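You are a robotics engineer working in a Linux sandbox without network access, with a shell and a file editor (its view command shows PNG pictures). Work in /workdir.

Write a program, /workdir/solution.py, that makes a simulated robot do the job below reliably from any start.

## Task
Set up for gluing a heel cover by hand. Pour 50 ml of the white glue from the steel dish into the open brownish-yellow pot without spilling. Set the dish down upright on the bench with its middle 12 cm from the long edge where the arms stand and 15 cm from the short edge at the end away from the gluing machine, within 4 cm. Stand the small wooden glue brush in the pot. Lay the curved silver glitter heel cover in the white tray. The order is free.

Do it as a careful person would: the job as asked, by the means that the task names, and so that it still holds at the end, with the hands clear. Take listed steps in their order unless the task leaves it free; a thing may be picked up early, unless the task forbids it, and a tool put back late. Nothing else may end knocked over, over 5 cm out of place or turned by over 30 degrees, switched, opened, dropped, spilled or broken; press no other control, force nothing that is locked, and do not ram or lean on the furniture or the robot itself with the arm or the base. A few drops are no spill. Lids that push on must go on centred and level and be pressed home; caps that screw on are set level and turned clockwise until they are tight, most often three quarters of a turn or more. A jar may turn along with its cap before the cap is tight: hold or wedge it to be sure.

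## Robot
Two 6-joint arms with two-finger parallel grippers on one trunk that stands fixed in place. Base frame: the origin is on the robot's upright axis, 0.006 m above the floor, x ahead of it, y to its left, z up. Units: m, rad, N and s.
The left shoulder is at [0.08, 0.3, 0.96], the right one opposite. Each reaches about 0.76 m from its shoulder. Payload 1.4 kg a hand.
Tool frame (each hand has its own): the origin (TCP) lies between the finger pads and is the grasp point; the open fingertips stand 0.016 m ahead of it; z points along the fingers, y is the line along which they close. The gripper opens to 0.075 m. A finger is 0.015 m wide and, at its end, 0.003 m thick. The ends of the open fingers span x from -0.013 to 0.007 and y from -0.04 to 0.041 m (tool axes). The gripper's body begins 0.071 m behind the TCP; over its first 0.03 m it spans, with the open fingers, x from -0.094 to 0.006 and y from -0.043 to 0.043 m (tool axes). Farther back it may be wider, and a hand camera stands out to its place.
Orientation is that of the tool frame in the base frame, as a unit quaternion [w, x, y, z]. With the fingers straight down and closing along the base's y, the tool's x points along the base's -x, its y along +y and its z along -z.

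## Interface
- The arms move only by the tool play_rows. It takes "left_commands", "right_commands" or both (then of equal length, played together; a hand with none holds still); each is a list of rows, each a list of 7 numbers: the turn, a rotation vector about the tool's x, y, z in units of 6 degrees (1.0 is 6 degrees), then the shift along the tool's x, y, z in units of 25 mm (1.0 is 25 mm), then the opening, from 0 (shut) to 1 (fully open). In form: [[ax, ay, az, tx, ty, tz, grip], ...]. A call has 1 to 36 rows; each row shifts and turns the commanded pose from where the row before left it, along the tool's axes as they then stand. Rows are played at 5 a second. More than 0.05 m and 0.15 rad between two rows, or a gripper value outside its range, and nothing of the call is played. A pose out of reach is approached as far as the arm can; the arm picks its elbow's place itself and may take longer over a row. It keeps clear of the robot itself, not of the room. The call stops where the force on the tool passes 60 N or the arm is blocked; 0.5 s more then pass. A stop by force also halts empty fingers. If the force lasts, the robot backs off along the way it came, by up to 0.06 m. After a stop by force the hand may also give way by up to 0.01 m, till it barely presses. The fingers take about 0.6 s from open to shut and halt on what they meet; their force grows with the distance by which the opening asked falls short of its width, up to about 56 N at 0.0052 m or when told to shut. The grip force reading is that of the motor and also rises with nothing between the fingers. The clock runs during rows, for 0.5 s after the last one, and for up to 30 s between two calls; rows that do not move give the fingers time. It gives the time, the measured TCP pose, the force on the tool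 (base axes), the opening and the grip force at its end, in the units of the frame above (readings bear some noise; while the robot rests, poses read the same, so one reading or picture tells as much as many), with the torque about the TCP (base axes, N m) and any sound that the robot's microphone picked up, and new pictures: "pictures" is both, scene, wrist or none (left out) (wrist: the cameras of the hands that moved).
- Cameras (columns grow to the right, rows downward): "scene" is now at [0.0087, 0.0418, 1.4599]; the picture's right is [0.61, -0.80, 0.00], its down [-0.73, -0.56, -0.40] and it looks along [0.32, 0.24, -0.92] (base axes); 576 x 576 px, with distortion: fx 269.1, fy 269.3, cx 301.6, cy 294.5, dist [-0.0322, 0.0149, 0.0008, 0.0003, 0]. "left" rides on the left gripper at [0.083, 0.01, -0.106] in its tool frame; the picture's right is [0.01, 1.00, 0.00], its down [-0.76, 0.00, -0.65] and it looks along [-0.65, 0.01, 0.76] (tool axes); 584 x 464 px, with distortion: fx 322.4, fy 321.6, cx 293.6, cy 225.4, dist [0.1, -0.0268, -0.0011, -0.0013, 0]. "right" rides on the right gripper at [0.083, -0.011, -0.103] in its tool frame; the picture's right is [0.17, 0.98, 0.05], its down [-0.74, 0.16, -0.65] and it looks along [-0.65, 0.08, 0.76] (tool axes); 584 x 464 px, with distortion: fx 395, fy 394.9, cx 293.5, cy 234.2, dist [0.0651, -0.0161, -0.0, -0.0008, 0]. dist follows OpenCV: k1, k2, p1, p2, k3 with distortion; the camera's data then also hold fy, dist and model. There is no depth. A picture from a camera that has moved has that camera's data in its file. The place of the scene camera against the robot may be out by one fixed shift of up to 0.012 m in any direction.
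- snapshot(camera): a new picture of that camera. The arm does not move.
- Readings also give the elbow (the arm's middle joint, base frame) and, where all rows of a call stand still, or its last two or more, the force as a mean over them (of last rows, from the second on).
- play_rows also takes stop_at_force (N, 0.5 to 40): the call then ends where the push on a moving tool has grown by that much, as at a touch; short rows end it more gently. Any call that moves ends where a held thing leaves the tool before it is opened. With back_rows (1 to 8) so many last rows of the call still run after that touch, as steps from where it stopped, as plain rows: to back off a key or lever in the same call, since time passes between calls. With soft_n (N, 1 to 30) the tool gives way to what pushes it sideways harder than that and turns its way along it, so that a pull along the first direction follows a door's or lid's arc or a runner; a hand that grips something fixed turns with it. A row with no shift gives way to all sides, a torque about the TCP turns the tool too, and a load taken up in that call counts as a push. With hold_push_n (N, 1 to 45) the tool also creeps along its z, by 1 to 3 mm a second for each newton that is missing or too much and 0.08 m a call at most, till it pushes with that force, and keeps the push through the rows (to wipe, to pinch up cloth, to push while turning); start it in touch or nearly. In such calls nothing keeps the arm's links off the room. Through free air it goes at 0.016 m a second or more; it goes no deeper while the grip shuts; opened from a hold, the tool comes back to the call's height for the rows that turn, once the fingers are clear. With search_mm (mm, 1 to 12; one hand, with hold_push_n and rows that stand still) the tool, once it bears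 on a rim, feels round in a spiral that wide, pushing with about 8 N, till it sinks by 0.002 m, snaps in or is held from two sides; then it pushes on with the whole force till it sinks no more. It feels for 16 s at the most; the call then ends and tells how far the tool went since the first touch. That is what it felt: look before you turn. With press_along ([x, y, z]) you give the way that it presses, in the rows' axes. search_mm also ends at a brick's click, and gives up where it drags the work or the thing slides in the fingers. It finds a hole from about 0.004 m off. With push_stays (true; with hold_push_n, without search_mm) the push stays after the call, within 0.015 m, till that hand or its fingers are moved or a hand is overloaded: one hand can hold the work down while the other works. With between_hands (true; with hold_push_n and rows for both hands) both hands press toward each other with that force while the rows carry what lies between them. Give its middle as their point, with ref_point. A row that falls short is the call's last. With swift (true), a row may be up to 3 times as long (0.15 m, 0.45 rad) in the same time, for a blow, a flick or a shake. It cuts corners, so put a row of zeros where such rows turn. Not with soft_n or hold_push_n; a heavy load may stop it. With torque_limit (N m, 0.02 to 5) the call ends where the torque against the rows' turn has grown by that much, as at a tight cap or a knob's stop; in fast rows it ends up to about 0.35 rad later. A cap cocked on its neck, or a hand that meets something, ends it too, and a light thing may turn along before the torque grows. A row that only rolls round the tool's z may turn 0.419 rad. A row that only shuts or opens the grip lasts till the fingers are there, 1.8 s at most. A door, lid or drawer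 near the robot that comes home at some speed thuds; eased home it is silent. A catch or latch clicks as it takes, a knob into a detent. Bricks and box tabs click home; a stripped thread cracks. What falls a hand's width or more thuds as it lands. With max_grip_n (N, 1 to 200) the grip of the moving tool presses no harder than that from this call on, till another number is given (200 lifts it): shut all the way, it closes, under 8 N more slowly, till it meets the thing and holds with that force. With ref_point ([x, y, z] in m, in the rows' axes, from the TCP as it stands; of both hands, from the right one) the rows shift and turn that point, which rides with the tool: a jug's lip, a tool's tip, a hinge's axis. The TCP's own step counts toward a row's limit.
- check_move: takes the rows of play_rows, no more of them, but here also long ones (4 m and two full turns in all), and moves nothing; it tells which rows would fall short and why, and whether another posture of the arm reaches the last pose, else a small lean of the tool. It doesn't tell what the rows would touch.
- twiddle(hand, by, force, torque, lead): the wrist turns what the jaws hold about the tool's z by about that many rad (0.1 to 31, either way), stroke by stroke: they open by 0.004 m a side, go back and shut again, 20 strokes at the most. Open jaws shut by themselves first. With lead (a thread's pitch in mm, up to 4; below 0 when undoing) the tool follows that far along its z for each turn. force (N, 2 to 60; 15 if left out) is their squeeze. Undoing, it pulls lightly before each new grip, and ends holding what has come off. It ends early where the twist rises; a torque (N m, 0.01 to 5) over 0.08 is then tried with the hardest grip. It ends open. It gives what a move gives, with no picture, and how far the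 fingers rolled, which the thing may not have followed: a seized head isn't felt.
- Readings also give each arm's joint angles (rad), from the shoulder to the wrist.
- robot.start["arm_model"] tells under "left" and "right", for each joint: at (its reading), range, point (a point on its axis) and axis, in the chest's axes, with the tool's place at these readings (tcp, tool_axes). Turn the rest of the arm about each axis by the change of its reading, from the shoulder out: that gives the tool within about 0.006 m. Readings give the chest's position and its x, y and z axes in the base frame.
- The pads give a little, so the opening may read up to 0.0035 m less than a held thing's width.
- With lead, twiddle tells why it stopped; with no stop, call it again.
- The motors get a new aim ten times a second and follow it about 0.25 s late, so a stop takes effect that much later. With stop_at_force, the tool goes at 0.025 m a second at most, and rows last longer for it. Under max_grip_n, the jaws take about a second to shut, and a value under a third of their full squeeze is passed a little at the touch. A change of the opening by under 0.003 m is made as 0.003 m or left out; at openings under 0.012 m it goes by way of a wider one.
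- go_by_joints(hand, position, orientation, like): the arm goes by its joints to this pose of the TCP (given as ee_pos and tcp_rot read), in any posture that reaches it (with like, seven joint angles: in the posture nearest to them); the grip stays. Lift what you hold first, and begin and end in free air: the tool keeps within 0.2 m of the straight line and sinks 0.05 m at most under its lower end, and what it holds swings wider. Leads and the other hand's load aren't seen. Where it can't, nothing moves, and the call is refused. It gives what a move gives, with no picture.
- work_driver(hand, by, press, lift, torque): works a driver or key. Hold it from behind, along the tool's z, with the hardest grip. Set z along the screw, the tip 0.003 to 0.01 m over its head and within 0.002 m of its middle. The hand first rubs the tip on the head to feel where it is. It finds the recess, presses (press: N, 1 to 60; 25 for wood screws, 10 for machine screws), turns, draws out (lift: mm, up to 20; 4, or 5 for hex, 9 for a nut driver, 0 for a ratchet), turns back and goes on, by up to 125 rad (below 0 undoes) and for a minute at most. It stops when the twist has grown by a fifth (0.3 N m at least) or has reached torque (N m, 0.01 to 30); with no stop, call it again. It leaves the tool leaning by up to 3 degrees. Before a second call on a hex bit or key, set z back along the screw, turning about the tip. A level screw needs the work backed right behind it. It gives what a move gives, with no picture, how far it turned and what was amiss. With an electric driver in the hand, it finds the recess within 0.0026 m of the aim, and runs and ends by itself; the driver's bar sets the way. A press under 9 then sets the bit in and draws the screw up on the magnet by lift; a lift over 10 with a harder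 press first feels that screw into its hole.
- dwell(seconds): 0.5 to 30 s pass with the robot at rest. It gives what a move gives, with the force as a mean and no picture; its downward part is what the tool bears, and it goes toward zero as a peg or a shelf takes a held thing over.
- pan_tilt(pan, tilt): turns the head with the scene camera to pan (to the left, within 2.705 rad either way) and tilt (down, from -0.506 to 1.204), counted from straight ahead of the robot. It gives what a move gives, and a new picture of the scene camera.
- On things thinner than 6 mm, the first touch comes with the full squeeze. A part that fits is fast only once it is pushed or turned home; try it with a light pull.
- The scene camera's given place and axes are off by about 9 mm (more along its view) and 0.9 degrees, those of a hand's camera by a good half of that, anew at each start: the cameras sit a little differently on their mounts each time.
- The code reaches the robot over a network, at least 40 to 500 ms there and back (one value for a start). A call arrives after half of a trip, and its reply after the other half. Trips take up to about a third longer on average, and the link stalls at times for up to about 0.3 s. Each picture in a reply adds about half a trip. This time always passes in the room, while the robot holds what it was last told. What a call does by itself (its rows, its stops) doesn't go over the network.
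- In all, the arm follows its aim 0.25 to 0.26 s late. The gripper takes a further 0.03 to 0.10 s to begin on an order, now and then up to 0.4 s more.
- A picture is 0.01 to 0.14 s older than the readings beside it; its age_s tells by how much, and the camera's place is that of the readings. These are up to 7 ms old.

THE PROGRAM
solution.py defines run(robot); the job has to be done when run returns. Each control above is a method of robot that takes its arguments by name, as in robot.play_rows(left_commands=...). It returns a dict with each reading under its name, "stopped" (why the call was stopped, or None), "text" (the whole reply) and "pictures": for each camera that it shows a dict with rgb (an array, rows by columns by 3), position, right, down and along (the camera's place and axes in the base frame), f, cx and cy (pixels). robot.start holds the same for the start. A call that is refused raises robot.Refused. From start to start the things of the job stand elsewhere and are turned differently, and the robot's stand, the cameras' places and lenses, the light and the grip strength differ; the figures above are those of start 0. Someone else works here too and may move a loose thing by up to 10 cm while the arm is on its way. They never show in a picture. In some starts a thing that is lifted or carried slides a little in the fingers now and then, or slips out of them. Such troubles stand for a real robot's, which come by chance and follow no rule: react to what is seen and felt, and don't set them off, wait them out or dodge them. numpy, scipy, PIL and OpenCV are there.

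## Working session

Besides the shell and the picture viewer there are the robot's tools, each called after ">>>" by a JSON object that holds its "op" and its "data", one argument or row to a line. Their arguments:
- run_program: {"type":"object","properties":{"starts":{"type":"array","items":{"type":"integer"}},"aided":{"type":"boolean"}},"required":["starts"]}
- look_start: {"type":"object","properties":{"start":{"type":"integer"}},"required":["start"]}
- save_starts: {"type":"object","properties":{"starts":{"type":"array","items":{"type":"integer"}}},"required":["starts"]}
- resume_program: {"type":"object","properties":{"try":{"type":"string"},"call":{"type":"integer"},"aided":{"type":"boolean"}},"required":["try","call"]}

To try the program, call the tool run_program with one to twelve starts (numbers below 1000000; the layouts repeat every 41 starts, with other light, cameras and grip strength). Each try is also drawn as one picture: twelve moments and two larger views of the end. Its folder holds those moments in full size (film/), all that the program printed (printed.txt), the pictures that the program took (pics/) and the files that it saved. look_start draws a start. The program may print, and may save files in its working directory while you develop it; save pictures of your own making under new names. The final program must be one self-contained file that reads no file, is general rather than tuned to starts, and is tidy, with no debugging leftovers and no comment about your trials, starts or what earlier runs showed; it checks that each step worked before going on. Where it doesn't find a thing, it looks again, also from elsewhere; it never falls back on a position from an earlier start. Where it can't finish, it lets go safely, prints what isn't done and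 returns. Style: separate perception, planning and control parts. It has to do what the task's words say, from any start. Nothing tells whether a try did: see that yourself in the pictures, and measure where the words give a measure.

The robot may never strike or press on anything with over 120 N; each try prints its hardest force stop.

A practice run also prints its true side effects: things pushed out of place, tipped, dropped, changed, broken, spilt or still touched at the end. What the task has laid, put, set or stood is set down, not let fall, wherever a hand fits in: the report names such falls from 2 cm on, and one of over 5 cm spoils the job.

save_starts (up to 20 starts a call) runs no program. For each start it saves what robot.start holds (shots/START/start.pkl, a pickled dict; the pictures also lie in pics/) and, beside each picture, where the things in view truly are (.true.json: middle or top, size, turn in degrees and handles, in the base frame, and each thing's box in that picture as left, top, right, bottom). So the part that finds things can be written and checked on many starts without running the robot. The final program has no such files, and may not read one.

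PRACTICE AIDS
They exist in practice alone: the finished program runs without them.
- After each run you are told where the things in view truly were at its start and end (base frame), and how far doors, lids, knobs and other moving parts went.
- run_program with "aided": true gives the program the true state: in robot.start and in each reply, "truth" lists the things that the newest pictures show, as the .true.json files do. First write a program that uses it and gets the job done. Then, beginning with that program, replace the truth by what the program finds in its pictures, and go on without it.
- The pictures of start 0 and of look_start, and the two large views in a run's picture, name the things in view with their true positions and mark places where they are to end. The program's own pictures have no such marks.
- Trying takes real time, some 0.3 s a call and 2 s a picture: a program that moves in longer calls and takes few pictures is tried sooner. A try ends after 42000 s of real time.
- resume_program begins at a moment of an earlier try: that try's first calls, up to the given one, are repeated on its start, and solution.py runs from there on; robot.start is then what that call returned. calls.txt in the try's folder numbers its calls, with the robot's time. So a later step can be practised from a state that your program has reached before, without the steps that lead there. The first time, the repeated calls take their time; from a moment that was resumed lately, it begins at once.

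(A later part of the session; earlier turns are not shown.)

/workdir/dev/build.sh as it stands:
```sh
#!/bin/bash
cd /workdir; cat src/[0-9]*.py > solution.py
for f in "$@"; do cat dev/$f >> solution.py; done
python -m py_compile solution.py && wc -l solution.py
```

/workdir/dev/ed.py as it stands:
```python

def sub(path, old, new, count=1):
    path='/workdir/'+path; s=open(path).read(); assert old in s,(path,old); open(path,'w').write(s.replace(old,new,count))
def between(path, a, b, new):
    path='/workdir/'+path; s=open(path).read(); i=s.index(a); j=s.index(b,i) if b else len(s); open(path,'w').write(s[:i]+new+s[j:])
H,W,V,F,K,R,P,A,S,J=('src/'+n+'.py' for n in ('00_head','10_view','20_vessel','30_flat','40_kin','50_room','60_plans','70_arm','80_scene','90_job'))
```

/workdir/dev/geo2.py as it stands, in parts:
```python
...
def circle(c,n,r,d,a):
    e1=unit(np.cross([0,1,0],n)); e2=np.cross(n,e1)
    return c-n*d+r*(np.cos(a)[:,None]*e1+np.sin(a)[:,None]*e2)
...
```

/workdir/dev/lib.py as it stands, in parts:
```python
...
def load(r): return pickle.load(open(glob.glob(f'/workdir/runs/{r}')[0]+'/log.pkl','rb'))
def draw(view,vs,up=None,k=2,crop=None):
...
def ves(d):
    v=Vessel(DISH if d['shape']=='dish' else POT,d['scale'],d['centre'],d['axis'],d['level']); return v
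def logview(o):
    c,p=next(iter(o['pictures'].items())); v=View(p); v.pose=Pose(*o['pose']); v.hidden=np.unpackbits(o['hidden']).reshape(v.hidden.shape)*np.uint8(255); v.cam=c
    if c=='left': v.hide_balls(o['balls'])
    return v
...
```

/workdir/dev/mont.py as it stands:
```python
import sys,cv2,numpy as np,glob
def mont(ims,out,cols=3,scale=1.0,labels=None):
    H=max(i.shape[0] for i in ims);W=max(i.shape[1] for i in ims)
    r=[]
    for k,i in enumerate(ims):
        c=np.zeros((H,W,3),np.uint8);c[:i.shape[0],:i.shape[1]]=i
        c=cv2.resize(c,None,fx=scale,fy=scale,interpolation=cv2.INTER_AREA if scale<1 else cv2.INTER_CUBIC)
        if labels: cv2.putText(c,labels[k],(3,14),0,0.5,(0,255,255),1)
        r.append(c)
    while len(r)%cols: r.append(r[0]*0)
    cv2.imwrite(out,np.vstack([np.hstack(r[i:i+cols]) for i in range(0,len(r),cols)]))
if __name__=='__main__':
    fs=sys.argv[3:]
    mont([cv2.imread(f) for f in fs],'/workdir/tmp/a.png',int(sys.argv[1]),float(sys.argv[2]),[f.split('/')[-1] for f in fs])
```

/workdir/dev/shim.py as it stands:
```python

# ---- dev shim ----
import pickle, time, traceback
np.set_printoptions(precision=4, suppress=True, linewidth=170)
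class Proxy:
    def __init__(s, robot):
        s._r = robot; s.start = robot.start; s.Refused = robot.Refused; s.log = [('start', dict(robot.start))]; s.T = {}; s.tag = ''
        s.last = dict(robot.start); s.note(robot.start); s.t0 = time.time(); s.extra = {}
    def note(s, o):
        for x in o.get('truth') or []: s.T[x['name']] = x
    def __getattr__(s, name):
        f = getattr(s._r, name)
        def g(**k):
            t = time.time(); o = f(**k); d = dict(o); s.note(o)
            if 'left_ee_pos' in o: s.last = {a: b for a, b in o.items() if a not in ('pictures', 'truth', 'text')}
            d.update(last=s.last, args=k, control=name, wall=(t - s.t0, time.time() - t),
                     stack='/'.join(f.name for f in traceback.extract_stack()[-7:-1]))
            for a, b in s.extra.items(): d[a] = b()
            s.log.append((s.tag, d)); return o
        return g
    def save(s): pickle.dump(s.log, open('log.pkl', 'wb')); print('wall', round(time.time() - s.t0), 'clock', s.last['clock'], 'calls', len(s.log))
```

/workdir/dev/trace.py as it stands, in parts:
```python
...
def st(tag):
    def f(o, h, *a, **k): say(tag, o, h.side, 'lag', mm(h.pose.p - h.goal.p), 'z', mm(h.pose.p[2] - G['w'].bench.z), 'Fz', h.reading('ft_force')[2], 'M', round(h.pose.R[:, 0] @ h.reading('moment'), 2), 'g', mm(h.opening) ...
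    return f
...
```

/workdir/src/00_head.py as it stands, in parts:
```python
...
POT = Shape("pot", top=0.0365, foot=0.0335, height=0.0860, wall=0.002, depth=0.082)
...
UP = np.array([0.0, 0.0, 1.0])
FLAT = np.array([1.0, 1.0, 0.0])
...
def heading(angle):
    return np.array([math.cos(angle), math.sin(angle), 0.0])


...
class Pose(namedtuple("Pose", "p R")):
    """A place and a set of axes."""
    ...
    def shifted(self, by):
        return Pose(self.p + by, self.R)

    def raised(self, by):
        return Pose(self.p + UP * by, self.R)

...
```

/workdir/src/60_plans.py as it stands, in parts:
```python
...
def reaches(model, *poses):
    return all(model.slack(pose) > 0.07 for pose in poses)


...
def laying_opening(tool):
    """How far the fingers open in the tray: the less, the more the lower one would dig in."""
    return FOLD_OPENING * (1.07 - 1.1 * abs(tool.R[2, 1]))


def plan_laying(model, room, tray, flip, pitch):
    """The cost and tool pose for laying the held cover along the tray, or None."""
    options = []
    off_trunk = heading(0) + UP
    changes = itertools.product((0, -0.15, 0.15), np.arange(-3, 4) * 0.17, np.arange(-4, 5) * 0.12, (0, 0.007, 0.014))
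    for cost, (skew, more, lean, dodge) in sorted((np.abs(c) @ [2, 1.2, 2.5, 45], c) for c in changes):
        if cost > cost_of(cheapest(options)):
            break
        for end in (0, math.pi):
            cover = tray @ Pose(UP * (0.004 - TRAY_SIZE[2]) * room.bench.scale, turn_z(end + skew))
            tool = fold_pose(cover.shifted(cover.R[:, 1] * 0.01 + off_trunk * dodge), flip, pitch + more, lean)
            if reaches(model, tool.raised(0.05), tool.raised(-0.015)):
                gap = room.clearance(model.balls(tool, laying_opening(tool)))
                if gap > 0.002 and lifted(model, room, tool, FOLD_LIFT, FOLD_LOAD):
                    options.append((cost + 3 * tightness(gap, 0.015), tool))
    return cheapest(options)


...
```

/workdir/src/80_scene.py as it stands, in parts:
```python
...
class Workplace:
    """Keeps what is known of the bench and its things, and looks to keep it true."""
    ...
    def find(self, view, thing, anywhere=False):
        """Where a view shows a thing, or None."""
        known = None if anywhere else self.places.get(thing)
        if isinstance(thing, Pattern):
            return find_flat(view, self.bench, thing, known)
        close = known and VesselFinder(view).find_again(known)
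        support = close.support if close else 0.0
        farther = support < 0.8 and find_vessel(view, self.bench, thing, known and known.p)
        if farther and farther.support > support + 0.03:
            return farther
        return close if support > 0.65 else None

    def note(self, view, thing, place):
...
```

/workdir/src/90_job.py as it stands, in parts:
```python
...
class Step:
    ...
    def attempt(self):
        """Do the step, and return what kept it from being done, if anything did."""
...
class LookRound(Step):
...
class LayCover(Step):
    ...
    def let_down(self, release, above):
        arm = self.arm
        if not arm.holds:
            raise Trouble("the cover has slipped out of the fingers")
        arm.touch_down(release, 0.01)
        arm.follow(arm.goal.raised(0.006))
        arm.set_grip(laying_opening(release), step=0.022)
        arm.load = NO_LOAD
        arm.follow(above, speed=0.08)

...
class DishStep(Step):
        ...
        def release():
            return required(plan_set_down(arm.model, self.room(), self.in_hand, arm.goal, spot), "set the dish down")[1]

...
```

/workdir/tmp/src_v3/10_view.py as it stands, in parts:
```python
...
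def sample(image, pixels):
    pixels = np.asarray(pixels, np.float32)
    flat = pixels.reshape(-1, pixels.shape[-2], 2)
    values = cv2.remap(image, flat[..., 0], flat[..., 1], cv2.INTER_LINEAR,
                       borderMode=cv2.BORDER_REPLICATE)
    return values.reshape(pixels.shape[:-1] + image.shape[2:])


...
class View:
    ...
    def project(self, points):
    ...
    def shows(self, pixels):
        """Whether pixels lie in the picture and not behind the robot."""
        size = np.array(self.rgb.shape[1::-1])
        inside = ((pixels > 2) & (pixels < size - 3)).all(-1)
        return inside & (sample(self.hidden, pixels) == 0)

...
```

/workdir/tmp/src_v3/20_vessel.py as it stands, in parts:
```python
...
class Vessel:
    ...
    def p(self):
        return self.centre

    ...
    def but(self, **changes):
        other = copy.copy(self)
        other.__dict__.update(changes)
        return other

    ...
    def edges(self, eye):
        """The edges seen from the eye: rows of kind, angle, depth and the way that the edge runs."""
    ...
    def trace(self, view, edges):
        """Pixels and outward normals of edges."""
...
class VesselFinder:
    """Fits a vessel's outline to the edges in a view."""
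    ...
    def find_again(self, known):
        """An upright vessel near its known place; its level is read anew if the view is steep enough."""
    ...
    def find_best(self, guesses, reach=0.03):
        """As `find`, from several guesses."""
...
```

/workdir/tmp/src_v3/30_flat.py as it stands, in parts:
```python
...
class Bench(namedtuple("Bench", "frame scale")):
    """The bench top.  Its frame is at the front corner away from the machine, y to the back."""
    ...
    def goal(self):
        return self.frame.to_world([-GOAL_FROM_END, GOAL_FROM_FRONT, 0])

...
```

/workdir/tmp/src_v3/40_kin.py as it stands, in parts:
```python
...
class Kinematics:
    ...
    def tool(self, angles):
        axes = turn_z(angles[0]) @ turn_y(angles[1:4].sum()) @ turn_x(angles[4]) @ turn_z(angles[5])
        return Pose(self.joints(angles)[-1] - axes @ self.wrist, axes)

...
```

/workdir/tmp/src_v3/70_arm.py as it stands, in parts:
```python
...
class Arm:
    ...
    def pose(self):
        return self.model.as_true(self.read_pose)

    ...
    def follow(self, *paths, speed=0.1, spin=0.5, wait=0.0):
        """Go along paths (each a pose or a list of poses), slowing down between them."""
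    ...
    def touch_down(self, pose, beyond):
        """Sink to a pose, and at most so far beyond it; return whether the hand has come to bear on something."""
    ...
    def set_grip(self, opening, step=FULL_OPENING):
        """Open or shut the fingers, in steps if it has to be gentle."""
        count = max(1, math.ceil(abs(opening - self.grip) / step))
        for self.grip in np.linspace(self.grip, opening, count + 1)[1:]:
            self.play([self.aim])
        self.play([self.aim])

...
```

```bash
cd /workdir/dev; OMP_NUM_THREADS=1 python - <<'E'
import re,glob
for d in sorted(glob.glob('/workdir/runs/0[34][0-9]_*')):
    try: T=open(d+'/trace.txt').read()
    except Exception: continue
    if '===== standing' not in T: continue
    a,b=T.split('===== standing',1); f=lambda t:' '.join(x[2:] or '--' for x in re.findall(r'note pot .*?sup (\S+)|not seen pot',t))
    print(d.split('start')[1],f(a),'|',f(b),end=';  ')
E
OMP_NUM_THREADS=1 python - <<'E'
from lib import *
L=load('044_start6383'); ims=[]
for i in (23,59,69):
    v=logview(L[i][1]); k=ves(L[i][1]['places']['pot']); f=VesselFinder(v).find_again(k); print(f and f.support); ims.append(draw(v,[f or k],k=4,crop=500))
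cv2.imwrite('../tmp/a.png',np.hstack(ims))
E
```

```text
101 91 87 95 | 76 79 74;  137 00 88 96 | 79 84 67 67;  160 99 96 89 99 | 82 84 86 82;  857 97 79 90 | 76 -- 75 77;  1003 95 87 98 | 75 75 80;  1100 00 87 98 88 97 | 73 88 77;  1233 00 92 97 95 92 97 92 96 92 | 86 -- 90 -- 81 70 -- 83 82 -- 78 77;  1358 99 87 99 | 83 81 78 81 80;  1499 97 82 96 | 81 -- 81 83;  1573 00 95 00 93 00 | 83 83 82;  1640 00 92 94 | 88 89 84;  1733 99 92 99 | 87 86 82;  1829 96 88 99 88 96 88 96 | 84 75 86;  1937 94 84 96 86 96 | 79 83 76;  2038 00 91 99 71 84 72 80 | 72 73 66;  2139 99 91 87 93 86 93 | 81 86 79;  3281 00 89 98 | 76 77 77 72;  3405 00 92 96 | 84 80 82;  3694 95 90 98 93 | 80 80 77 75 80;  3903 99 86 86 97 | 75 78 73;  4113 98 91 97 | 83 80 84 81;  4322 82 99 92 99 | 82 88 82;  4528 00 93 99 | 80 78 78;  4735 00 91 97 | 80 82 80;  4941 92 86 96 | 78 80 79 80 76;  5147 91 88 95 89 92 | 79 85 73;  5354 91 93 95 | 87 87 82;  5561 00 90 97 | 84 86 81;  6177 99 88 98 | 80 80 -- 80 76;  6383 00 92 97 90 | 73 80 75;  8442 94 80 92 | 79 78 -- 77 77;  6383 91 | 71 -- 71 72 71;  0.7101449275362319
None
0.7231638418079096
```

View /workdir/tmp/a.png

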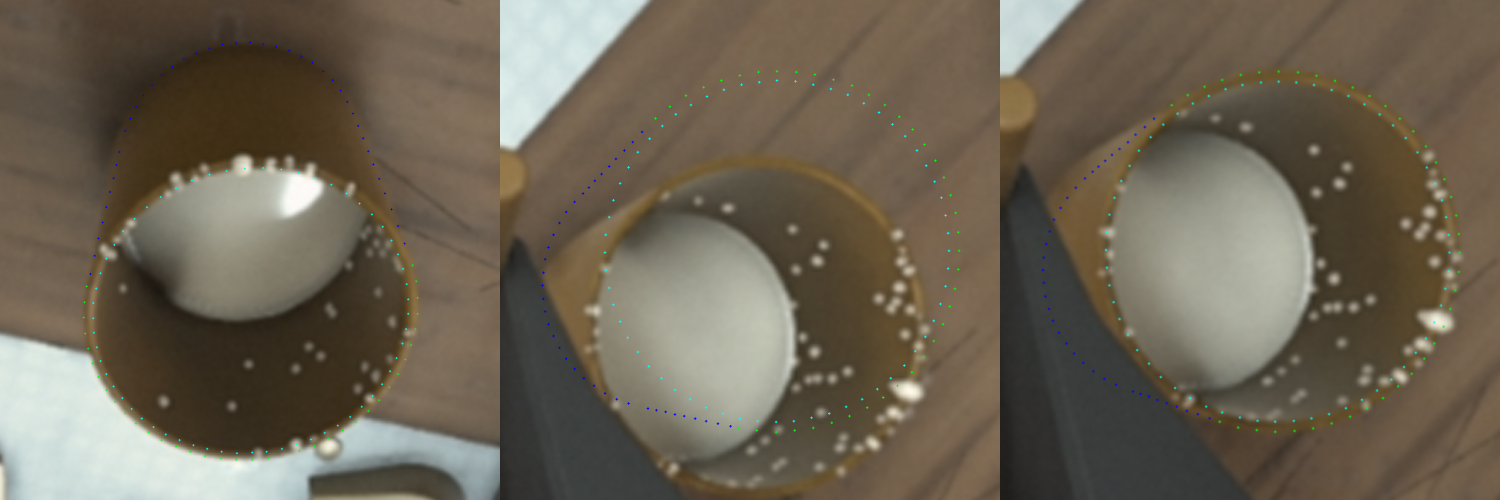

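```bash
cd /workdir/dev; cat > t_false.py <<'E'
from lib import *
from multiprocessing import Pool
def one(d):
    try: L=pickle.load(open(d+'/log.pkl','rb'))
    except Exception: return []
    out=[]; rng=np.random.default_rng(1)
    for i,(t,o) in enumerate(L):
        if not(i and t=='StandBrush' and 'pose' in o and 'sight' in o['stack'] and 'home_in' not in o['stack'] and 'look_closely' not in o['stack']): continue
        v=logview(o); k=ves(o['places']['pot']); F=VesselFinder(v); b=Bench(Pose(*o['bench'][0]),o['bench'][1])
        if not v.shows(v.project(k.p[None]))[0]: continue
        f0=F.find_again(k); f=F.find_best([k.shifted(s) for s in ([0,0,0],[0,0,-.015],[0,0,.015],[.015,0,0],[-.015,0,0],[0,.015,0],[0,-.015,0])])
        if not f: out.append((d[14:],i,0,0,[])); continue
        fs=[]
        for _ in range(8):
            g=F.find_again(f.but(axis=UP).shifted(heading(rng.uniform(0,7))*rng.uniform(.03,.09)))
            if g and np.linalg.norm(g.p-f.p)>.008: fs.append((round(g.support,2),round(np.linalg.norm(g.p-f.p)*1000)))
        if f0 and np.linalg.norm(f0.p-f.p)>.008: fs.append((round(f0.support,2),round(np.linalg.norm(f0.p-f.p)*1000),'*'))
        out.append((d[14:],i,round(f0.support,2) if f0 else 0,round(f.support,2),fs))
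    return out
with Pool(2) as p: R=sum(p.map(one,sorted(glob.glob('/workdir/runs/0[34][0-9]_*'))),[])
print(len(R)); print('weak',[r[:4] for r in R if r[2]<.68]); print('false',sorted([(x,r[0],r[1],r[3]) for r in R for x in r[4]],reverse=True)[:25])
E
time OMP_NUM_THREADS=1 python t_false.py | sed 's/np.float64//g'
```

```text
Still running in the background as job /tmp/bash_jobs.1000/3cc167f891a4 (pid 16121).
```

```bash
cat /tmp/bash_jobs.1000/3cc167f891a4/stdout | cut -c1-2500
```

```text
145
weak [('033_start137', 227, (0.67), (0.67)), ('033_start137', 245, (0.67), (0.7)), ('035_start1003', 170, 0, (0.75)), ('035_start1233', 291, 0, 0), ('035_start1499', 196, 0, (0.53)), ('035_start1829', 210, (0.59), (0.59)), ('035_start2038', 300, 0, 0), ('035_start2038', 338, (0.66), (0.68)), ('037_start4528', 139, (0.66), (0.66)), ('041_start6177', 190, (0.66), (0.66)), ('041_start6177', 209, 0, 0), ('041_start8442', 197, (0.64), (0.64)), ('044_start6383', 59, 0, (0.76))]
false [(((0.73), 16), '035_start1733', 155, (0.92)), (((0.64), 45), '035_start1733', 155, (0.92)), (((0.62), 23), '041_start8442', 197, (0.64)), (((0.62), 15), '037_start3405', 163, (0.81)), (((0.6), 33), '035_start1573', 226, (0.72)), (((0.59), 94), '035_start1733', 155, (0.92)), (((0.59), 35), '035_start1640', 167, (0.89)), (((0.58), 45), '041_start6177', 149, (0.79)), (((0.58), 32), '037_start3281', 195, (0.74)), (((0.57), 32), '041_start6177', 158, (0.79)), (((0.56), 59), '037_start4322', 153, (0.7)), (((0.56), 44), '037_start4322', 153, (0.7)), (((0.56), 36), '037_start3405', 163, (0.81)), (((0.56), 25), '037_start3281', 148, (0.79)), (((0.55), 21), '041_start8442', 197, (0.64)), (((0.54), 47), '041_start6383', 166, (0.79)), (((0.54), 19), '044_start6383', 59, (0.76)), (((0.53), 18), '037_start4735', 138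, (0.71)), (((0.52), 49), '037_start3405', 163, (0.81)), (((0.51), 41), '035_start1733', 203, (0.86)), (((0.51), 36), '041_start6383', 195, (0.8)), (((0.5), 54), '037_start3281', 148, (0.79)), (((0.5), 18), '035_start1829', 210, (0.59)), (((0.5), 10), '037_start4113', 196, (0.82)), (((0.5), 10), '037_start3281', 165, (0.79))]
```

```bash
cd /workdir/dev; cat > v_miss.py <<'E'
from lib import *
ims=[]; lab=[]; st=VesselFinder.settle; K={}
def settle(s,v,g,e,seen,n):
    o=st(s,v,g,e,seen,n); K.update(seen=seen,miss=o[1],v=o[0]); return o
VesselFinder.settle=settle
for a in sys.argv[1:]:
    r,i=a.split(':'); L=load(r); o=L[int(i)][1]; v=logview(o); k=ves(o['places']['pot']); f=VesselFinder(v).find_again(k); f_=f or K['v']
    im=cv2.resize(v.rgb[...,::-1],None,fx=4,fy=4,interpolation=cv2.INTER_CUBIC); px=f_.trace(v,f_.edges(v.pose.p))[0]; ok=K['seen'][K['miss']<1]
    for p in px:
        if v.shows(p[None])[0] and np.linalg.norm(ok-p,axis=1).min()>1.2: cv2.circle(im,tuple((p*4+1.5).round().astype(int)),3,(0,0,255),-1)
    c=(px.min(0)+px.max(0))*2; w=int(np.ptp(px,axis=0).max()*4.8); ims.append(cv2.resize(cv2.getRectSubPix(im,(w,w),tuple(map(float,c.round()))),(380,380),interpolation=cv2.INTER_AREA)); lab.append(f'{a} {f and round(f.support,2)}')
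mont(ims,'../tmp/a.png',4,1.0,lab)
E
OMP_NUM_THREADS=1 python v_miss.py 033_start137:227 033_start137:245 035_start2038:338 044_start6383:23 037_start4528:139 041_start6177:190 035_start1829:210 041_start8442:197
```

```text
(no output)
```

View /workdir/tmp/a.png

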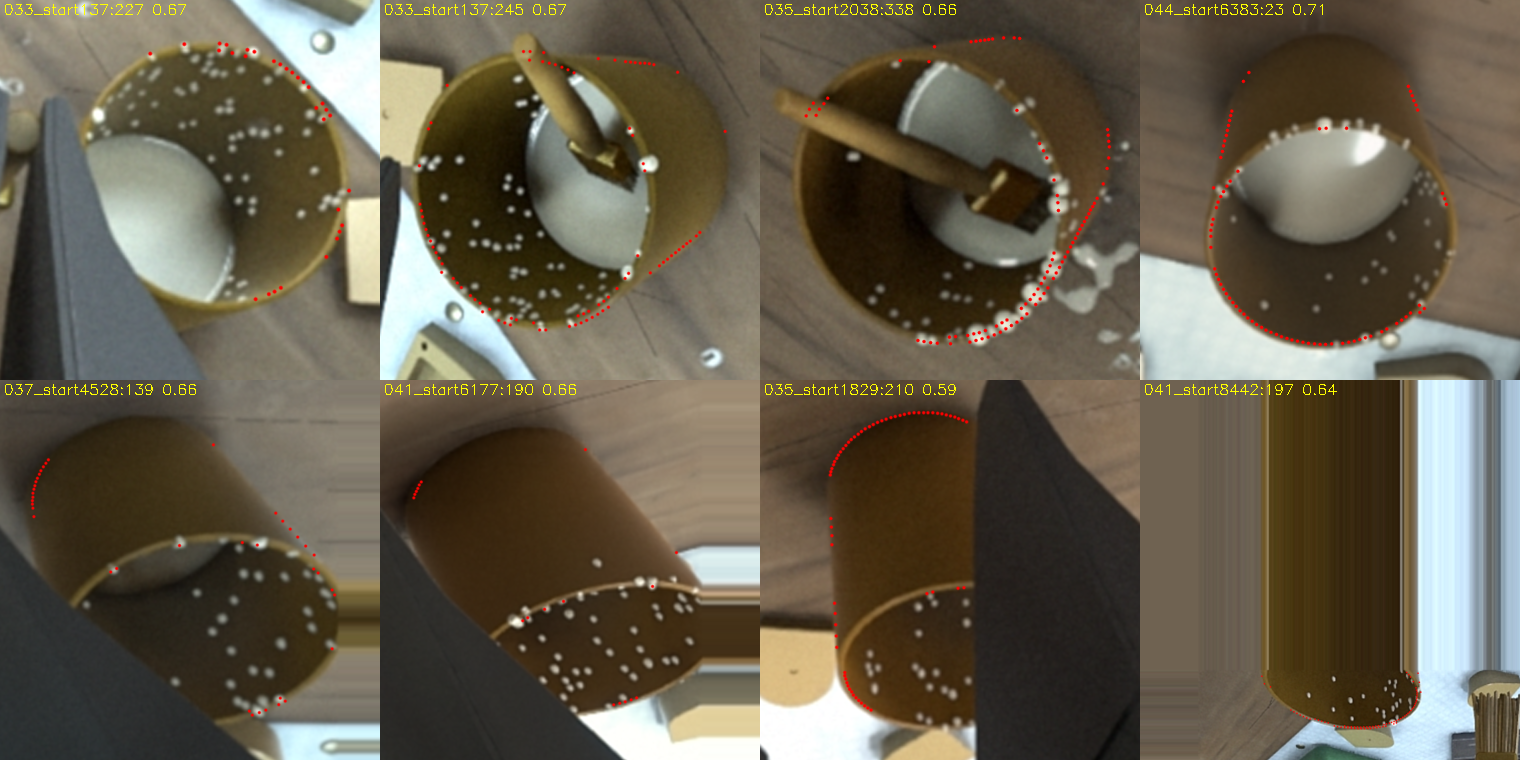

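```bash
cd /workdir/dev; grep -n "def morph" -A4 ../src/10_view.py; grep -n "def disc" -A4 ../src/10_view.py; grep -n "def sample" -A8 ../src/10_view.py; cat > t_speck.py <<'E'
from lib import *
from multiprocessing import Pool
st=VesselFinder.settle; fd=VesselFinder.find; K={}
def settle(s,v,g,e,seen,n):
    o=st(s,v,g,e,seen,n); K.update(e=e,miss=o[1],v=v); return o
def find(s,g,reach=.03):
    f=fd(s,g,reach)
    if f:
        E=K['v'].edges(s.view.pose.p); px=K['v'].trace(s.view,E)[0]; sh=s.view.shows(px); f.alt=[]
        th=cv2.dilate(cv2.morphologyEx(s.colour[...,2],cv2.MORPH_TOPHAT,np.ones((7,7),np.uint8)),np.ones((3,3),np.uint8)); sp=sample(th,px)
        for t,tol in ((.15,1),(.25,1),(9,1.5)):
            ok=np.array([any((r==K['e'][K['miss']<tol]).all(1)) for r in E]); f.alt.append(round(float(ok.sum()/max((sh&(ok|(sp<t))).sum(),.6*len(E))),2))
    return f
VesselFinder.settle=settle; VesselFinder.find=find
def one(d):
    try: L=pickle.load(open(d+'/log.pkl','rb'))
    except Exception: return []
    out=[]; rng=np.random.default_rng(1); T=open(d+'/trace.txt').read(); import re
    for i in map(int,re.findall(r'\[\s*(\d+) [^\n]*?\] note pot',T)):
        t,o=L[i]
        if t!='StandBrush' or 'pot' not in o['places']: continue
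        v=logview(o); k=ves(o['places']['pot']); F=VesselFinder(v); f=F.find_again(k)
        if not f: continue
        out.append((1,round(float(f.support),2),*f.alt))
        for _ in range(4):
            g=F.find_again(f.but(axis=UP).shifted(heading(rng.uniform(0,7))*rng.uniform(.035,.08)))
            if g and np.linalg.norm(g.p-f.p)>.012: out.append((0,round(float(g.support),2),*g.alt))
    return out
with Pool(2) as p: R=np.array(sum(p.map(one,sorted(glob.glob('/workdir/runs/0[34][0-9]_*'))),[]))
for c in range(1,5): print('true',np.sort(R[R[:,0]==1,c])[:8],'false',np.sort(R[R[:,0]==0,c])[::-1][:6])
E
time OMP_NUM_THREADS=1 timeout 560 python t_speck.py
```

```text
21:def morph(mask, operation, radius):
22-    return cv2.morphologyEx(mask.astype(np.uint8), operation, disc(radius)) > 0
23-
24-
25-def blobs(mask, least):
16:def disc(radius):
17-    size = 2 * int(round(radius)) + 1
18-    return cv2.getStructuringElement(cv2.MORPH_ELLIPSE, (size, size))
19-
20-
4:def sample(image, pixels):
5-    pixels = np.asarray(pixels, np.float32)
6-    flat = pixels.reshape(-1, pixels.shape[-2], 2)
7-    values = cv2.remap(image, flat[..., 0], flat[..., 1], cv2.INTER_LINEAR,
8-                       borderMode=cv2.BORDER_REPLICATE)
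9-    return values.reshape(pixels.shape[:-1] + image.shape[2:])
10-
11-
12-def blur(image, sigma):
true [0.66 0.67 0.67 0.7  0.71 0.71 0.71 0.72] false [0.56]
true [0.67 0.7  0.73 0.75 0.75 0.75 0.75 0.75] false [0.6]
true [0.67 0.7  0.71 0.72 0.72 0.72 0.75 0.75] false [0.58]
true [0.75 0.75 0.77 0.79 0.79 0.8  0.81 0.81] false [0.66]
real	2m34.506s
user	4m31.866s
sys	0m4.263s
```

```bash
cd /workdir/dev; python - <<'E'
from ed import *
sub(S,'''        return close if support > 0.65 else None
''','''        unmoved = thing is POT and close and np.linalg.norm(close.p - known.p) < 0.012
        return close if support > (0.56 if unmoved else 0.65) else None     # drops may hide much of its rim
''')
sub(P,'''def plan_laying(''','''def laying_approach(release):
    """Where the cover's ends meet the floor.  A leaning hand drifts from there, so that no end tucks under."""
    across = release.R[:, 1]
    return release.shifted((UP - 1.3 * across[2] * across * FLAT) * 0.05)


def plan_laying(''')
sub(P,"if reaches(model, tool.raised(0.05), tool.raised(-0.015)):","if reaches(model, laying_approach(tool), tool.raised(0.016), tool.raised(-0.015)):")
sub(P,"[2, 1.2, 2.5, 45]","[2, 1.2, 3.5, 45]")
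sub(J,'''        arm.touch_down(release, 0.01)
        arm.follow(arm.goal.raised(0.006))
        arm.set_grip(laying_opening(release), step=0.022)
''','''        arm.follow(laying_approach(release), speed=0.06)
        arm.touch_down(release, 0.01)
        arm.follow(arm.goal.raised(-0.006))
        arm.set_grip(laying_opening(release), step=0.012)
''')
E
cat > only_cover.py <<'E'
def job(robot):
    work = Workplace(robot)
    print(LookRound(work).attempt() or LayCover(work).attempt())
E
OMP_NUM_THREADS=1 python t_plan.py cover | grep -E "lean -?([1-9])|NONE" | cut -c1-150;  ./build.sh shim.py trace.py only_cover.py
```

```text
13  ['0.71 pitch 0 0 lean 0 gap 12.5 z 18', '0.62 pitch 0 10 lean 7 gap 19.9 z 4'] 0.2s
26  ['0.77 pitch 10 0 lean 0 gap 17.5 z 11', '1.04 pitch -10 -10 lean 7 gap 15.0 z 4'] 0.4s
28  ['0.00 pitch 0 0 lean 0 gap 16.5 z 4', '0.84 pitch 0 0 lean 14 gap 17.0 z 4'] 0.1s
29  ['2.04 pitch 10 -19 lean 0 gap 9.1 z 18', '1.83 pitch -10 -9 lean 14 gap 13.1 z 18'] 0.9s
2482 solution.py
```

>>> {"op": "run_program", "data": {
  "starts": [6383,8442,5561,2038,1499,1233],
  "aided": true
}}

```text
start 6383: the program ran to its end; ended at 130 s after 82 calls; force stops 0; side effects: none; picture: runs/045_start6383/film.png
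truly, at the start (base frame, m): steel glue dish middle [0.419, -0.294, 0.738], turned 2.0 degrees; yellow glue pot middle [0.377, -0.148, 0.76], turned 111.0 degrees; bench back strip top [0.334, 0.156, 0.718], turned 97.0 degrees; glue brush middle [0.273, -0.156, 0.723], turned -55.0 degrees; long glitter heel cover middle [0.343, 0.001, 0.719], its own corners [[0.382, -0.002, 0.719], [0.392, 0.052, 0.719], [0.272, -0.011, 0.719], [0.323, -0.033, 0.719]], 100% lying open; white work tray middle [0.343, 0.21, 0.733], turned 58.0 degrees; rubber stamp middle [0.498, 0.118, 0.758], turned 92.0 degrees; small shoe heel middle [0.51, 0.032, 0.728], turned -59.0 degrees; large shoe heel middle [0.511, -0.029, 0.726], turned 100.0 degrees; medium shoe heel middle [0.544, -0.302, 0.729], turned 37.0 degrees; medium shoe heel middle [0.534, -0.085, 0.725], turned 118.0 degrees; small shoe heel middle [0.579, -0.228, 0.728], turned -71.0 degrees; medium shoe heel middle [0.58, -0.028, 0.729], turned -78.0 degrees; small shoe heel middle [0.584, -0.151, 0.728], turned -123.0 degrees; glued block of batch cards middle [0.492, 0.287, 0.723], turned 99.0 degrees; batch card middle [0.495, 0.293, 0.727], turned 106.0 degrees
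truly, at the end (base frame, m): steel glue dish middle [0.419, -0.294, 0.738], turned 2.0 degrees; yellow glue pot middle [0.378, -0.147, 0.76], turned 109.0 degrees; bench back strip top [0.334, 0.156, 0.718], turned 97.0 degrees; glue brush middle [0.273, -0.156, 0.723], turned -55.0 degrees; long glitter heel cover middle [0.345, 0.208, 0.726], its own corners [[0.376, 0.214, 0.725], [0.366, 0.268, 0.723], [0.291, 0.176, 0.723], [0.346, 0.177, 0.723]], 100% lying open; white work tray middle [0.343, 0.21, 0.733], turned 58.0 degrees; rubber stamp middle [0.498, 0.118, 0.758], turned 92.0 degrees; small shoe heel middle [0.51, 0.032, 0.728], turned -59.0 degrees; glued block of batch cards middle [0.492, 0.287, 0.723], turned 99.0 degrees; batch card middle [0.495, 0.293, 0.727], turned 106.0 degrees; large shoe heel middle [0.511, -0.029, 0.726], turned 100.0 degrees; large shoe heel middle [0.604, 0.128, 0.731], turned 21.0 degrees; wooden mallet middle [0.604, 0.554, 0.77], turned 158.0 degrees; medium shoe heel middle [0.58, -0.028, 0.729], turned -78.0 degrees; medium shoe heel middle [0.534, -0.085, 0.725], turned 118.0 degrees; medium shoe heel middle [0.643, 0.017, 0.729], turned 172.0 degrees
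[  7   20.8] scale 0.9872 true 0.9705 head [  3.3  -3.1 -28.3] cam [] goal [ 0.3902 -0.3645  0.7044]
None
wall 226 clock 129.2 calls 83

start 8442: the program ran to its end; ended at 128 s after 76 calls; force stops 0; side effects: none; picture: runs/045_start8442/film.png
truly, at the start (base frame, m): steel glue dish middle [0.754, -0.176, 0.788], turned -53.0 degrees; yellow glue pot middle [0.646, -0.047, 0.811], turned 65.0 degrees; bench back strip top [0.342, 0.103, 0.768], turned 142.0 degrees; glue brush middle [0.556, -0.186, 0.772], turned -60.0 degrees; long glitter heel cover middle [0.465, -0.005, 0.768], its own corners [[0.495, 0.022, 0.768], [0.463, 0.07, 0.768], [0.42, -0.067, 0.768], [0.475, -0.045, 0.768]], 100% lying open; white work tray middle [0.271, 0.127, 0.783], turned 52.0 degrees; batch card middle [0.36, 0.326, 0.776], turned 151.0 degrees; glued block of batch cards middle [0.362, 0.32, 0.773], turned 144.0 degrees; rubber stamp middle [0.482, 0.21, 0.809], turned 141.0 degrees; tally sheet middle [0.435, 0.443, 0.781], its own corners [[0.546, 0.467, 0.781], [0.449, 0.555, 0.781], [0.325, 0.419, 0.781], [0.422, 0.331, 0.781]], 100% lying open; tally book middle [0.447, 0.455, 0.775], turned 138.0 degrees; large shoe heel middle [0.562, 0.281, 0.78], turned 84.0 degrees; yellow pull ring middle [0.347, 0.492, 0.77], turned 150.0 degrees; small shoe heel middle [0.567, 0.155, 0.777], turned -18.0 degrees; glue pot lid middle [0.338, 0.563, 0.772], turned 142.0 degrees; medium shoe heel middle [0.659, 0.223, 0.779], turned -103.0 degrees
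truly, at the end (base frame, m): steel glue dish middle [0.754, -0.176, 0.788], turned -53.0 degrees; yellow glue pot middle [0.646, -0.047, 0.811], turned 65.0 degrees; bench back strip top [0.342, 0.103, 0.768], turned 142.0 degrees; glue brush middle [0.556, -0.186, 0.772], turned -60.0 degrees; long glitter heel cover middle [0.266, 0.118, 0.776], its own corners [[0.295, 0.127, 0.772], [0.278, 0.183, 0.772], [0.217, 0.075, 0.772], [0.273, 0.088, 0.773]], 98% lying open; white work tray middle [0.271, 0.127, 0.783], turned 52.0 degrees; batch card middle [0.36, 0.326, 0.776], turned 151.0 degrees; yellow pull ring middle [0.347, 0.492, 0.77], turned 150.0 degrees; tally sheet middle [0.435, 0.443, 0.781], its own corners [[0.546, 0.467, 0.781], [0.449, 0.555, 0.781], [0.325, 0.419, 0.781], [0.422, 0.331, 0.781]], 100% lying open; glued block of batch cards middle [0.362, 0.32, 0.773], turned 144.0 degrees; tally book middle [0.447, 0.455, 0.775], turned 138.0 degrees; glue pot lid middle [0.338, 0.563, 0.772], turned 142.0 degrees; wooden mallet middle [0.246, 0.602, 0.822], turned -157.0 degrees; tangle of rubber bands middle [0.198, 0.593, 0.788], turned 157.0 degrees; rubber stamp middle [0.482, 0.21, 0.809], turned 141.0 degrees; tangle of rubber bands middle [0.222, 0.649, 0.788], turned 157.0 degrees
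[  7   19.8] scale 1.0311 true 1.0242 head [ 3.8 -6.  -6.5] cam [[12.2, -2.2, -5.9], [12.3, -2.2, -5.8]] goal [ 0.7902 -0.2671  0.7611]
None
wall 211 clock 127.3 calls 77

start 5561: the program ran to its end; ended at 136 s after 76 calls; force stops 0; side effects: none; picture: runs/045_start5561/film.png
truly, at the start (base frame, m): steel glue dish middle [0.66, -0.123, 0.776], turned 136.0 degrees; yellow glue pot middle [0.531, -0.036, 0.799], turned -5.0 degrees; bench back strip top [0.3, 0.149, 0.755], turned 136.0 degrees; glue brush middle [0.556, -0.202, 0.76], turned -176.0 degrees; long glitter heel cover middle [0.412, 0.029, 0.756], its own corners [[0.445, 0.053, 0.756], [0.417, 0.104, 0.756], [0.362, -0.027, 0.756], [0.418, -0.011, 0.756]], 100% lying open; white work tray middle [0.236, 0.244, 0.771], turned -123.0 degrees; rubber stamp middle [0.424, 0.249, 0.797], turned 136.0 degrees; batch card middle [0.339, 0.368, 0.765], turned 145.0 degrees; glued block of batch cards middle [0.34, 0.361, 0.761], turned 138.0 degrees; large shoe heel middle [0.509, 0.322, 0.768], turned 83.0 degrees; tally sheet middle [0.425, 0.476, 0.769], its own corners [[0.537, 0.49, 0.768], [0.449, 0.586, 0.768], [0.313, 0.463, 0.769], [0.401, 0.366, 0.768]], 100% lying open; small shoe heel middle [0.529, 0.169, 0.765], turned -17.0 degrees; tally book middle [0.437, 0.487, 0.763], turned 132.0 degrees; medium shoe heel middle [0.625, 0.263, 0.767], turned -144.0 degrees; large shoe heel middle [0.568, 0.118, 0.763], turned 139.0 degrees; medium shoe heel middle [0.653, 0.394, 0.767], turned -54.0 degrees
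truly, at the end (base frame, m): steel glue dish middle [0.66, -0.123, 0.776], turned 136.0 degrees; yellow glue pot middle [0.491, -0.124, 0.799], turned -4.0 degrees; bench back strip top [0.3, 0.149, 0.755], turned 136.0 degrees; glue brush middle [0.556, -0.202, 0.76], turned -176.0 degrees; long glitter heel cover middle [0.226, 0.246, 0.763], its own corners [[0.193, 0.241, 0.76], [0.202, 0.184, 0.76], [0.286, 0.278, 0.76], [0.228, 0.279, 0.76]], 100% lying open; white work tray middle [0.236, 0.244, 0.771], turned -123.0 degrees; batch card middle [0.339, 0.368, 0.765], turned 145.0 degrees; glued block of batch cards middle [0.34, 0.361, 0.761], turned 138.0 degrees; tally sheet middle [0.425, 0.476, 0.769], its own corners [[0.537, 0.49, 0.768], [0.449, 0.586, 0.768], [0.313, 0.463, 0.769], [0.401, 0.366, 0.768]], 100% lying open; tally book middle [0.437, 0.487, 0.763], turned 132.0 degrees; yellow pull ring middle [0.342, 0.533, 0.758], turned 144.0 degrees; rubber stamp middle [0.424, 0.249, 0.797], turned 136.0 degrees; glue pot lid middle [0.339, 0.604, 0.76], turned 136.0 degrees; large shoe heel middle [0.509, 0.322, 0.768], turned 83.0 degrees; wooden mallet middle [0.252, 0.651, 0.81], turned -162.0 degrees; tangle of rubber bands middle [0.204, 0.647, 0.775], turned 151.0 degrees
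[  9   29.1] scale 1.0324 true 1.0197 head [36.5 -9.2 -7. ] cam [[-1.5, 1.3, -3.8]] goal [ 0.7096 -0.2512  0.7524]
None
wall 207 clock 135.4 calls 77

start 2038: the program ran to its end; ended at 128 s after 73 calls; force stops 0; side effects: none; picture: runs/045_start2038/film.png
truly, at the start (base frame, m): steel glue dish middle [0.605, -0.141, 0.754], turned 139.0 degrees; yellow glue pot middle [0.423, -0.092, 0.775], turned 0.0 degrees; bench back strip top [0.25, 0.107, 0.734], turned 139.0 degrees; glue brush middle [0.536, -0.217, 0.739], turned -76.0 degrees; long glitter heel cover middle [0.362, -0.003, 0.734], its own corners [[0.392, 0.021, 0.734], [0.364, 0.069, 0.734], [0.316, -0.059, 0.734], [0.369, -0.041, 0.734]], 100% lying open; white work tray middle [0.192, 0.103, 0.748], turned 139.0 degrees; rubber stamp middle [0.384, 0.253, 0.773], turned 140.0 degrees; batch card middle [0.28, 0.318, 0.742], turned 148.0 degrees; glued block of batch cards middle [0.281, 0.312, 0.739], turned 141.0 degrees; tally sheet middle [0.358, 0.425, 0.747], its own corners [[0.464, 0.442, 0.746], [0.376, 0.531, 0.746], [0.251, 0.408, 0.746], [0.339, 0.319, 0.746]], 100% lying open; tally book middle [0.369, 0.436, 0.741], turned 135.0 degrees; large shoe heel middle [0.458, 0.216, 0.746], turned 73.0 degrees; yellow pull ring middle [0.276, 0.477, 0.736], turned 147.0 degrees; small shoe heel middle [0.476, 0.133, 0.743], turned -16.0 degrees; glue pot lid middle [0.271, 0.544, 0.738], turned 139.0 degrees; large shoe heel middle [0.543, 0.425, 0.759], turned 115.0 degrees
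truly, at the end (base frame, m): steel glue dish middle [0.605, -0.141, 0.754], turned 139.0 degrees; yellow glue pot middle [0.423, -0.092, 0.775], turned 0.0 degrees; bench back strip top [0.25, 0.107, 0.734], turned 139.0 degrees; glue brush middle [0.536, -0.217, 0.739], turned -76.0 degrees; long glitter heel cover middle [0.204, 0.101, 0.743], its own corners [[0.207, 0.074, 0.739], [0.261, 0.084, 0.738], [0.179, 0.153, 0.739], [0.175, 0.098, 0.739]], 97% lying open; white work tray middle [0.192, 0.103, 0.748], turned 139.0 degrees; tally sheet middle [0.358, 0.425, 0.747], its own corners [[0.464, 0.442, 0.746], [0.376, 0.531, 0.746], [0.251, 0.408, 0.746], [0.339, 0.319, 0.746]], 100% lying open; tally book middle [0.369, 0.436, 0.741], turned 135.0 degrees; yellow pull ring middle [0.276, 0.477, 0.736], turned 147.0 degrees; batch card middle [0.28, 0.318, 0.742], turned 148.0 degrees; glued block of batch cards middle [0.281, 0.312, 0.739], turned 141.0 degrees; rubber stamp middle [0.384, 0.253, 0.773], turned 140.0 degrees; glue pot lid middle [0.271, 0.544, 0.738], turned 139.0 degrees; medium shoe heel middle [0.508, 0.486, 0.745], turned 59.0 degrees; large shoe heel middle [0.543, 0.425, 0.759], turned 115.0 degrees; small shoe heel middle [0.476, 0.133, 0.743], turned -16.0 degrees
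[  7   21.0] scale 1.001 true 0.9765 head [ -6.7   8.9 -23.4] cam [] goal [ 0.651  -0.2633  0.727 ]
None
wall 234 clock 127.7 calls 74

start 1499: the program ran to its end; ended at 92 s after 59 calls; force stops 0; side effects: none; picture: runs/045_start1499/film.png
truly, at the start (base frame, m): steel glue dish middle [0.669, -0.255, 0.792], turned -152.0 degrees; yellow glue pot middle [0.596, -0.043, 0.815], turned 95.0 degrees; bench back strip top [0.33, 0.116, 0.772], turned 140.0 degrees; glue brush middle [0.513, -0.172, 0.776], turned 153.0 degrees; long glitter heel cover middle [0.448, 0.003, 0.772], its own corners [[0.48, 0.028, 0.772], [0.449, 0.078, 0.772], [0.402, -0.056, 0.772], [0.457, -0.037, 0.772]], 100% lying open; white work tray middle [0.265, 0.093, 0.787], turned 142.0 degrees; rubber stamp middle [0.455, 0.271, 0.813], turned 153.0 degrees; batch card middle [0.358, 0.336, 0.781], turned 149.0 degrees; glued block of batch cards middle [0.359, 0.33, 0.777], turned 142.0 degrees; tally sheet middle [0.437, 0.449, 0.785], its own corners [[0.548, 0.469, 0.785], [0.455, 0.56, 0.785], [0.326, 0.43, 0.785], [0.419, 0.338, 0.785]], 100% lying open; tally book middle [0.449, 0.461, 0.779], turned 135.0 degrees; large shoe heel middle [0.593, 0.251, 0.784], turned 77.0 degrees; yellow pull ring middle [0.351, 0.502, 0.774], turned 148.0 degrees; small shoe heel middle [0.542, 0.146, 0.781], turned -58.0 degrees; medium shoe heel middle [0.654, 0.37, 0.783], turned -115.0 degrees; large shoe heel middle [0.63, 0.452, 0.798], turned 116.0 degrees
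truly, at the end (base frame, m): steel glue dish middle [0.669, -0.255, 0.792], turned -152.0 degrees; yellow glue pot middle [0.596, -0.043, 0.815], turned 95.0 degrees; bench back strip top [0.33, 0.116, 0.772], turned 140.0 degrees; glue brush middle [0.513, -0.172, 0.776], turned 153.0 degrees; long glitter heel cover middle [0.249, 0.1, 0.78], its own corners [[0.237, 0.13, 0.776], [0.185, 0.105, 0.776], [0.291, 0.051, 0.778], [0.281, 0.108, 0.776]], 98% lying open; white work tray middle [0.262, 0.095, 0.787], turned 142.0 degrees; batch card middle [0.358, 0.336, 0.781], turned 149.0 degrees; glued block of batch cards middle [0.359, 0.33, 0.777], turned 142.0 degrees; yellow pull ring middle [0.351, 0.502, 0.774], turned 148.0 degrees; tally sheet middle [0.437, 0.449, 0.785], its own corners [[0.548, 0.469, 0.785], [0.455, 0.56, 0.785], [0.326, 0.43, 0.785], [0.419, 0.338, 0.785]], 100% lying open; tally book middle [0.449, 0.461, 0.779], turned 135.0 degrees; glue pot lid middle [0.345, 0.572, 0.776], turned 140.0 degrees; rubber stamp middle [0.455, 0.271, 0.813], turned 153.0 degrees; wooden mallet middle [0.255, 0.614, 0.826], turned -159.0 degrees; tangle of rubber bands middle [0.207, 0.608, 0.791], turned 154.0 degrees; bundle of maroon heel covers middle [0.35, 0.68, 0.775], turned 144.0 degrees
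[  7   18.9] scale 1.0247 true 1.0182 head [ 1.6 -0.6  4.9] cam [[5.4, -3.3, -11.6], [5.4, -3.3, -11.6]] goal [ 0.7519 -0.2617  0.7712]
None
wall 190 clock 92.0 calls 60

start 1233: the program ran to its end; ended at 121 s after 66 calls; force stops 0; side effects: none; picture: runs/045_start1233/film.png
truly, at the start (base frame, m): steel glue dish middle [0.712, -0.189, 0.778], turned -103.0 degrees; yellow glue pot middle [0.613, -0.088, 0.8], turned 50.0 degrees; bench back strip top [0.35, 0.069, 0.757], turned 141.0 degrees; glue brush middle [0.525, -0.189, 0.762], turned 103.0 degrees; long glitter heel cover middle [0.472, -0.041, 0.758], its own corners [[0.503, -0.014, 0.757], [0.471, 0.035, 0.757], [0.427, -0.101, 0.758], [0.481, -0.08, 0.757]], 100% lying open; white work tray middle [0.309, 0.058, 0.772], turned -47.0 degrees; batch card middle [0.372, 0.291, 0.766], turned 150.0 degrees; glued block of batch cards middle [0.373, 0.284, 0.762], turned 143.0 degrees; tally sheet middle [0.448, 0.406, 0.77], its own corners [[0.558, 0.429, 0.77], [0.462, 0.518, 0.77], [0.338, 0.384, 0.77], [0.433, 0.295, 0.77]], 100% lying open; tally book middle [0.459, 0.418, 0.764], turned 137.0 degrees; rubber stamp middle [0.497, 0.177, 0.798], turned 111.0 degrees; yellow pull ring middle [0.36, 0.457, 0.76], turned 149.0 degrees; large shoe heel middle [0.559, 0.235, 0.77], turned 14.0 degrees; glue pot lid middle [0.352, 0.527, 0.762], turned 141.0 degrees; medium shoe heel middle [0.603, 0.477, 0.768], turned 61.0 degrees; small shoe heel middle [0.601, 0.121, 0.767], turned 1.0 degrees
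truly, at the end (base frame, m): steel glue dish middle [0.712, -0.189, 0.778], turned -103.0 degrees; yellow glue pot middle [0.613, -0.088, 0.8], turned 50.0 degrees; bench back strip top [0.35, 0.069, 0.757], turned 141.0 degrees; long glitter heel cover middle [0.298, 0.068, 0.766], its own corners [[0.284, 0.101, 0.762], [0.239, 0.064, 0.762], [0.329, 0.016, 0.765], [0.333, 0.074, 0.762]], 100% lying open; white work tray middle [0.309, 0.058, 0.772], turned -47.0 degrees; yellow pull ring middle [0.36, 0.457, 0.76], turned 149.0 degrees; tally sheet middle [0.448, 0.406, 0.77], its own corners [[0.558, 0.429, 0.77], [0.462, 0.518, 0.77], [0.338, 0.384, 0.77], [0.433, 0.295, 0.77]], 100% lying open; batch card middle [0.372, 0.291, 0.766], turned 150.0 degrees; glue pot lid middle [0.352, 0.527, 0.762], turned 141.0 degrees; tally book middle [0.459, 0.418, 0.764], turned 137.0 degrees; glued block of batch cards middle [0.373, 0.284, 0.762], turned 143.0 degrees; wooden mallet middle [0.261, 0.567, 0.812], turned -158.0 degrees; tangle of rubber bands middle [0.213, 0.558, 0.777], turned 156.0 degrees; tangle of rubber bands middle [0.238, 0.614, 0.777], turned 156.0 degrees; bundle of maroon heel covers middle [0.354, 0.635, 0.76], turned 146.0 degrees; rubber stamp middle [0.497, 0.177, 0.798], turned 111.0 degrees
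[  9   28.9] scale 1.0226 true 1.0205 head [-1.8 30.7  0.6] cam [] goal [ 0.7872 -0.2935  0.7646]
None
wall 215 clock 120.3 calls 67
```

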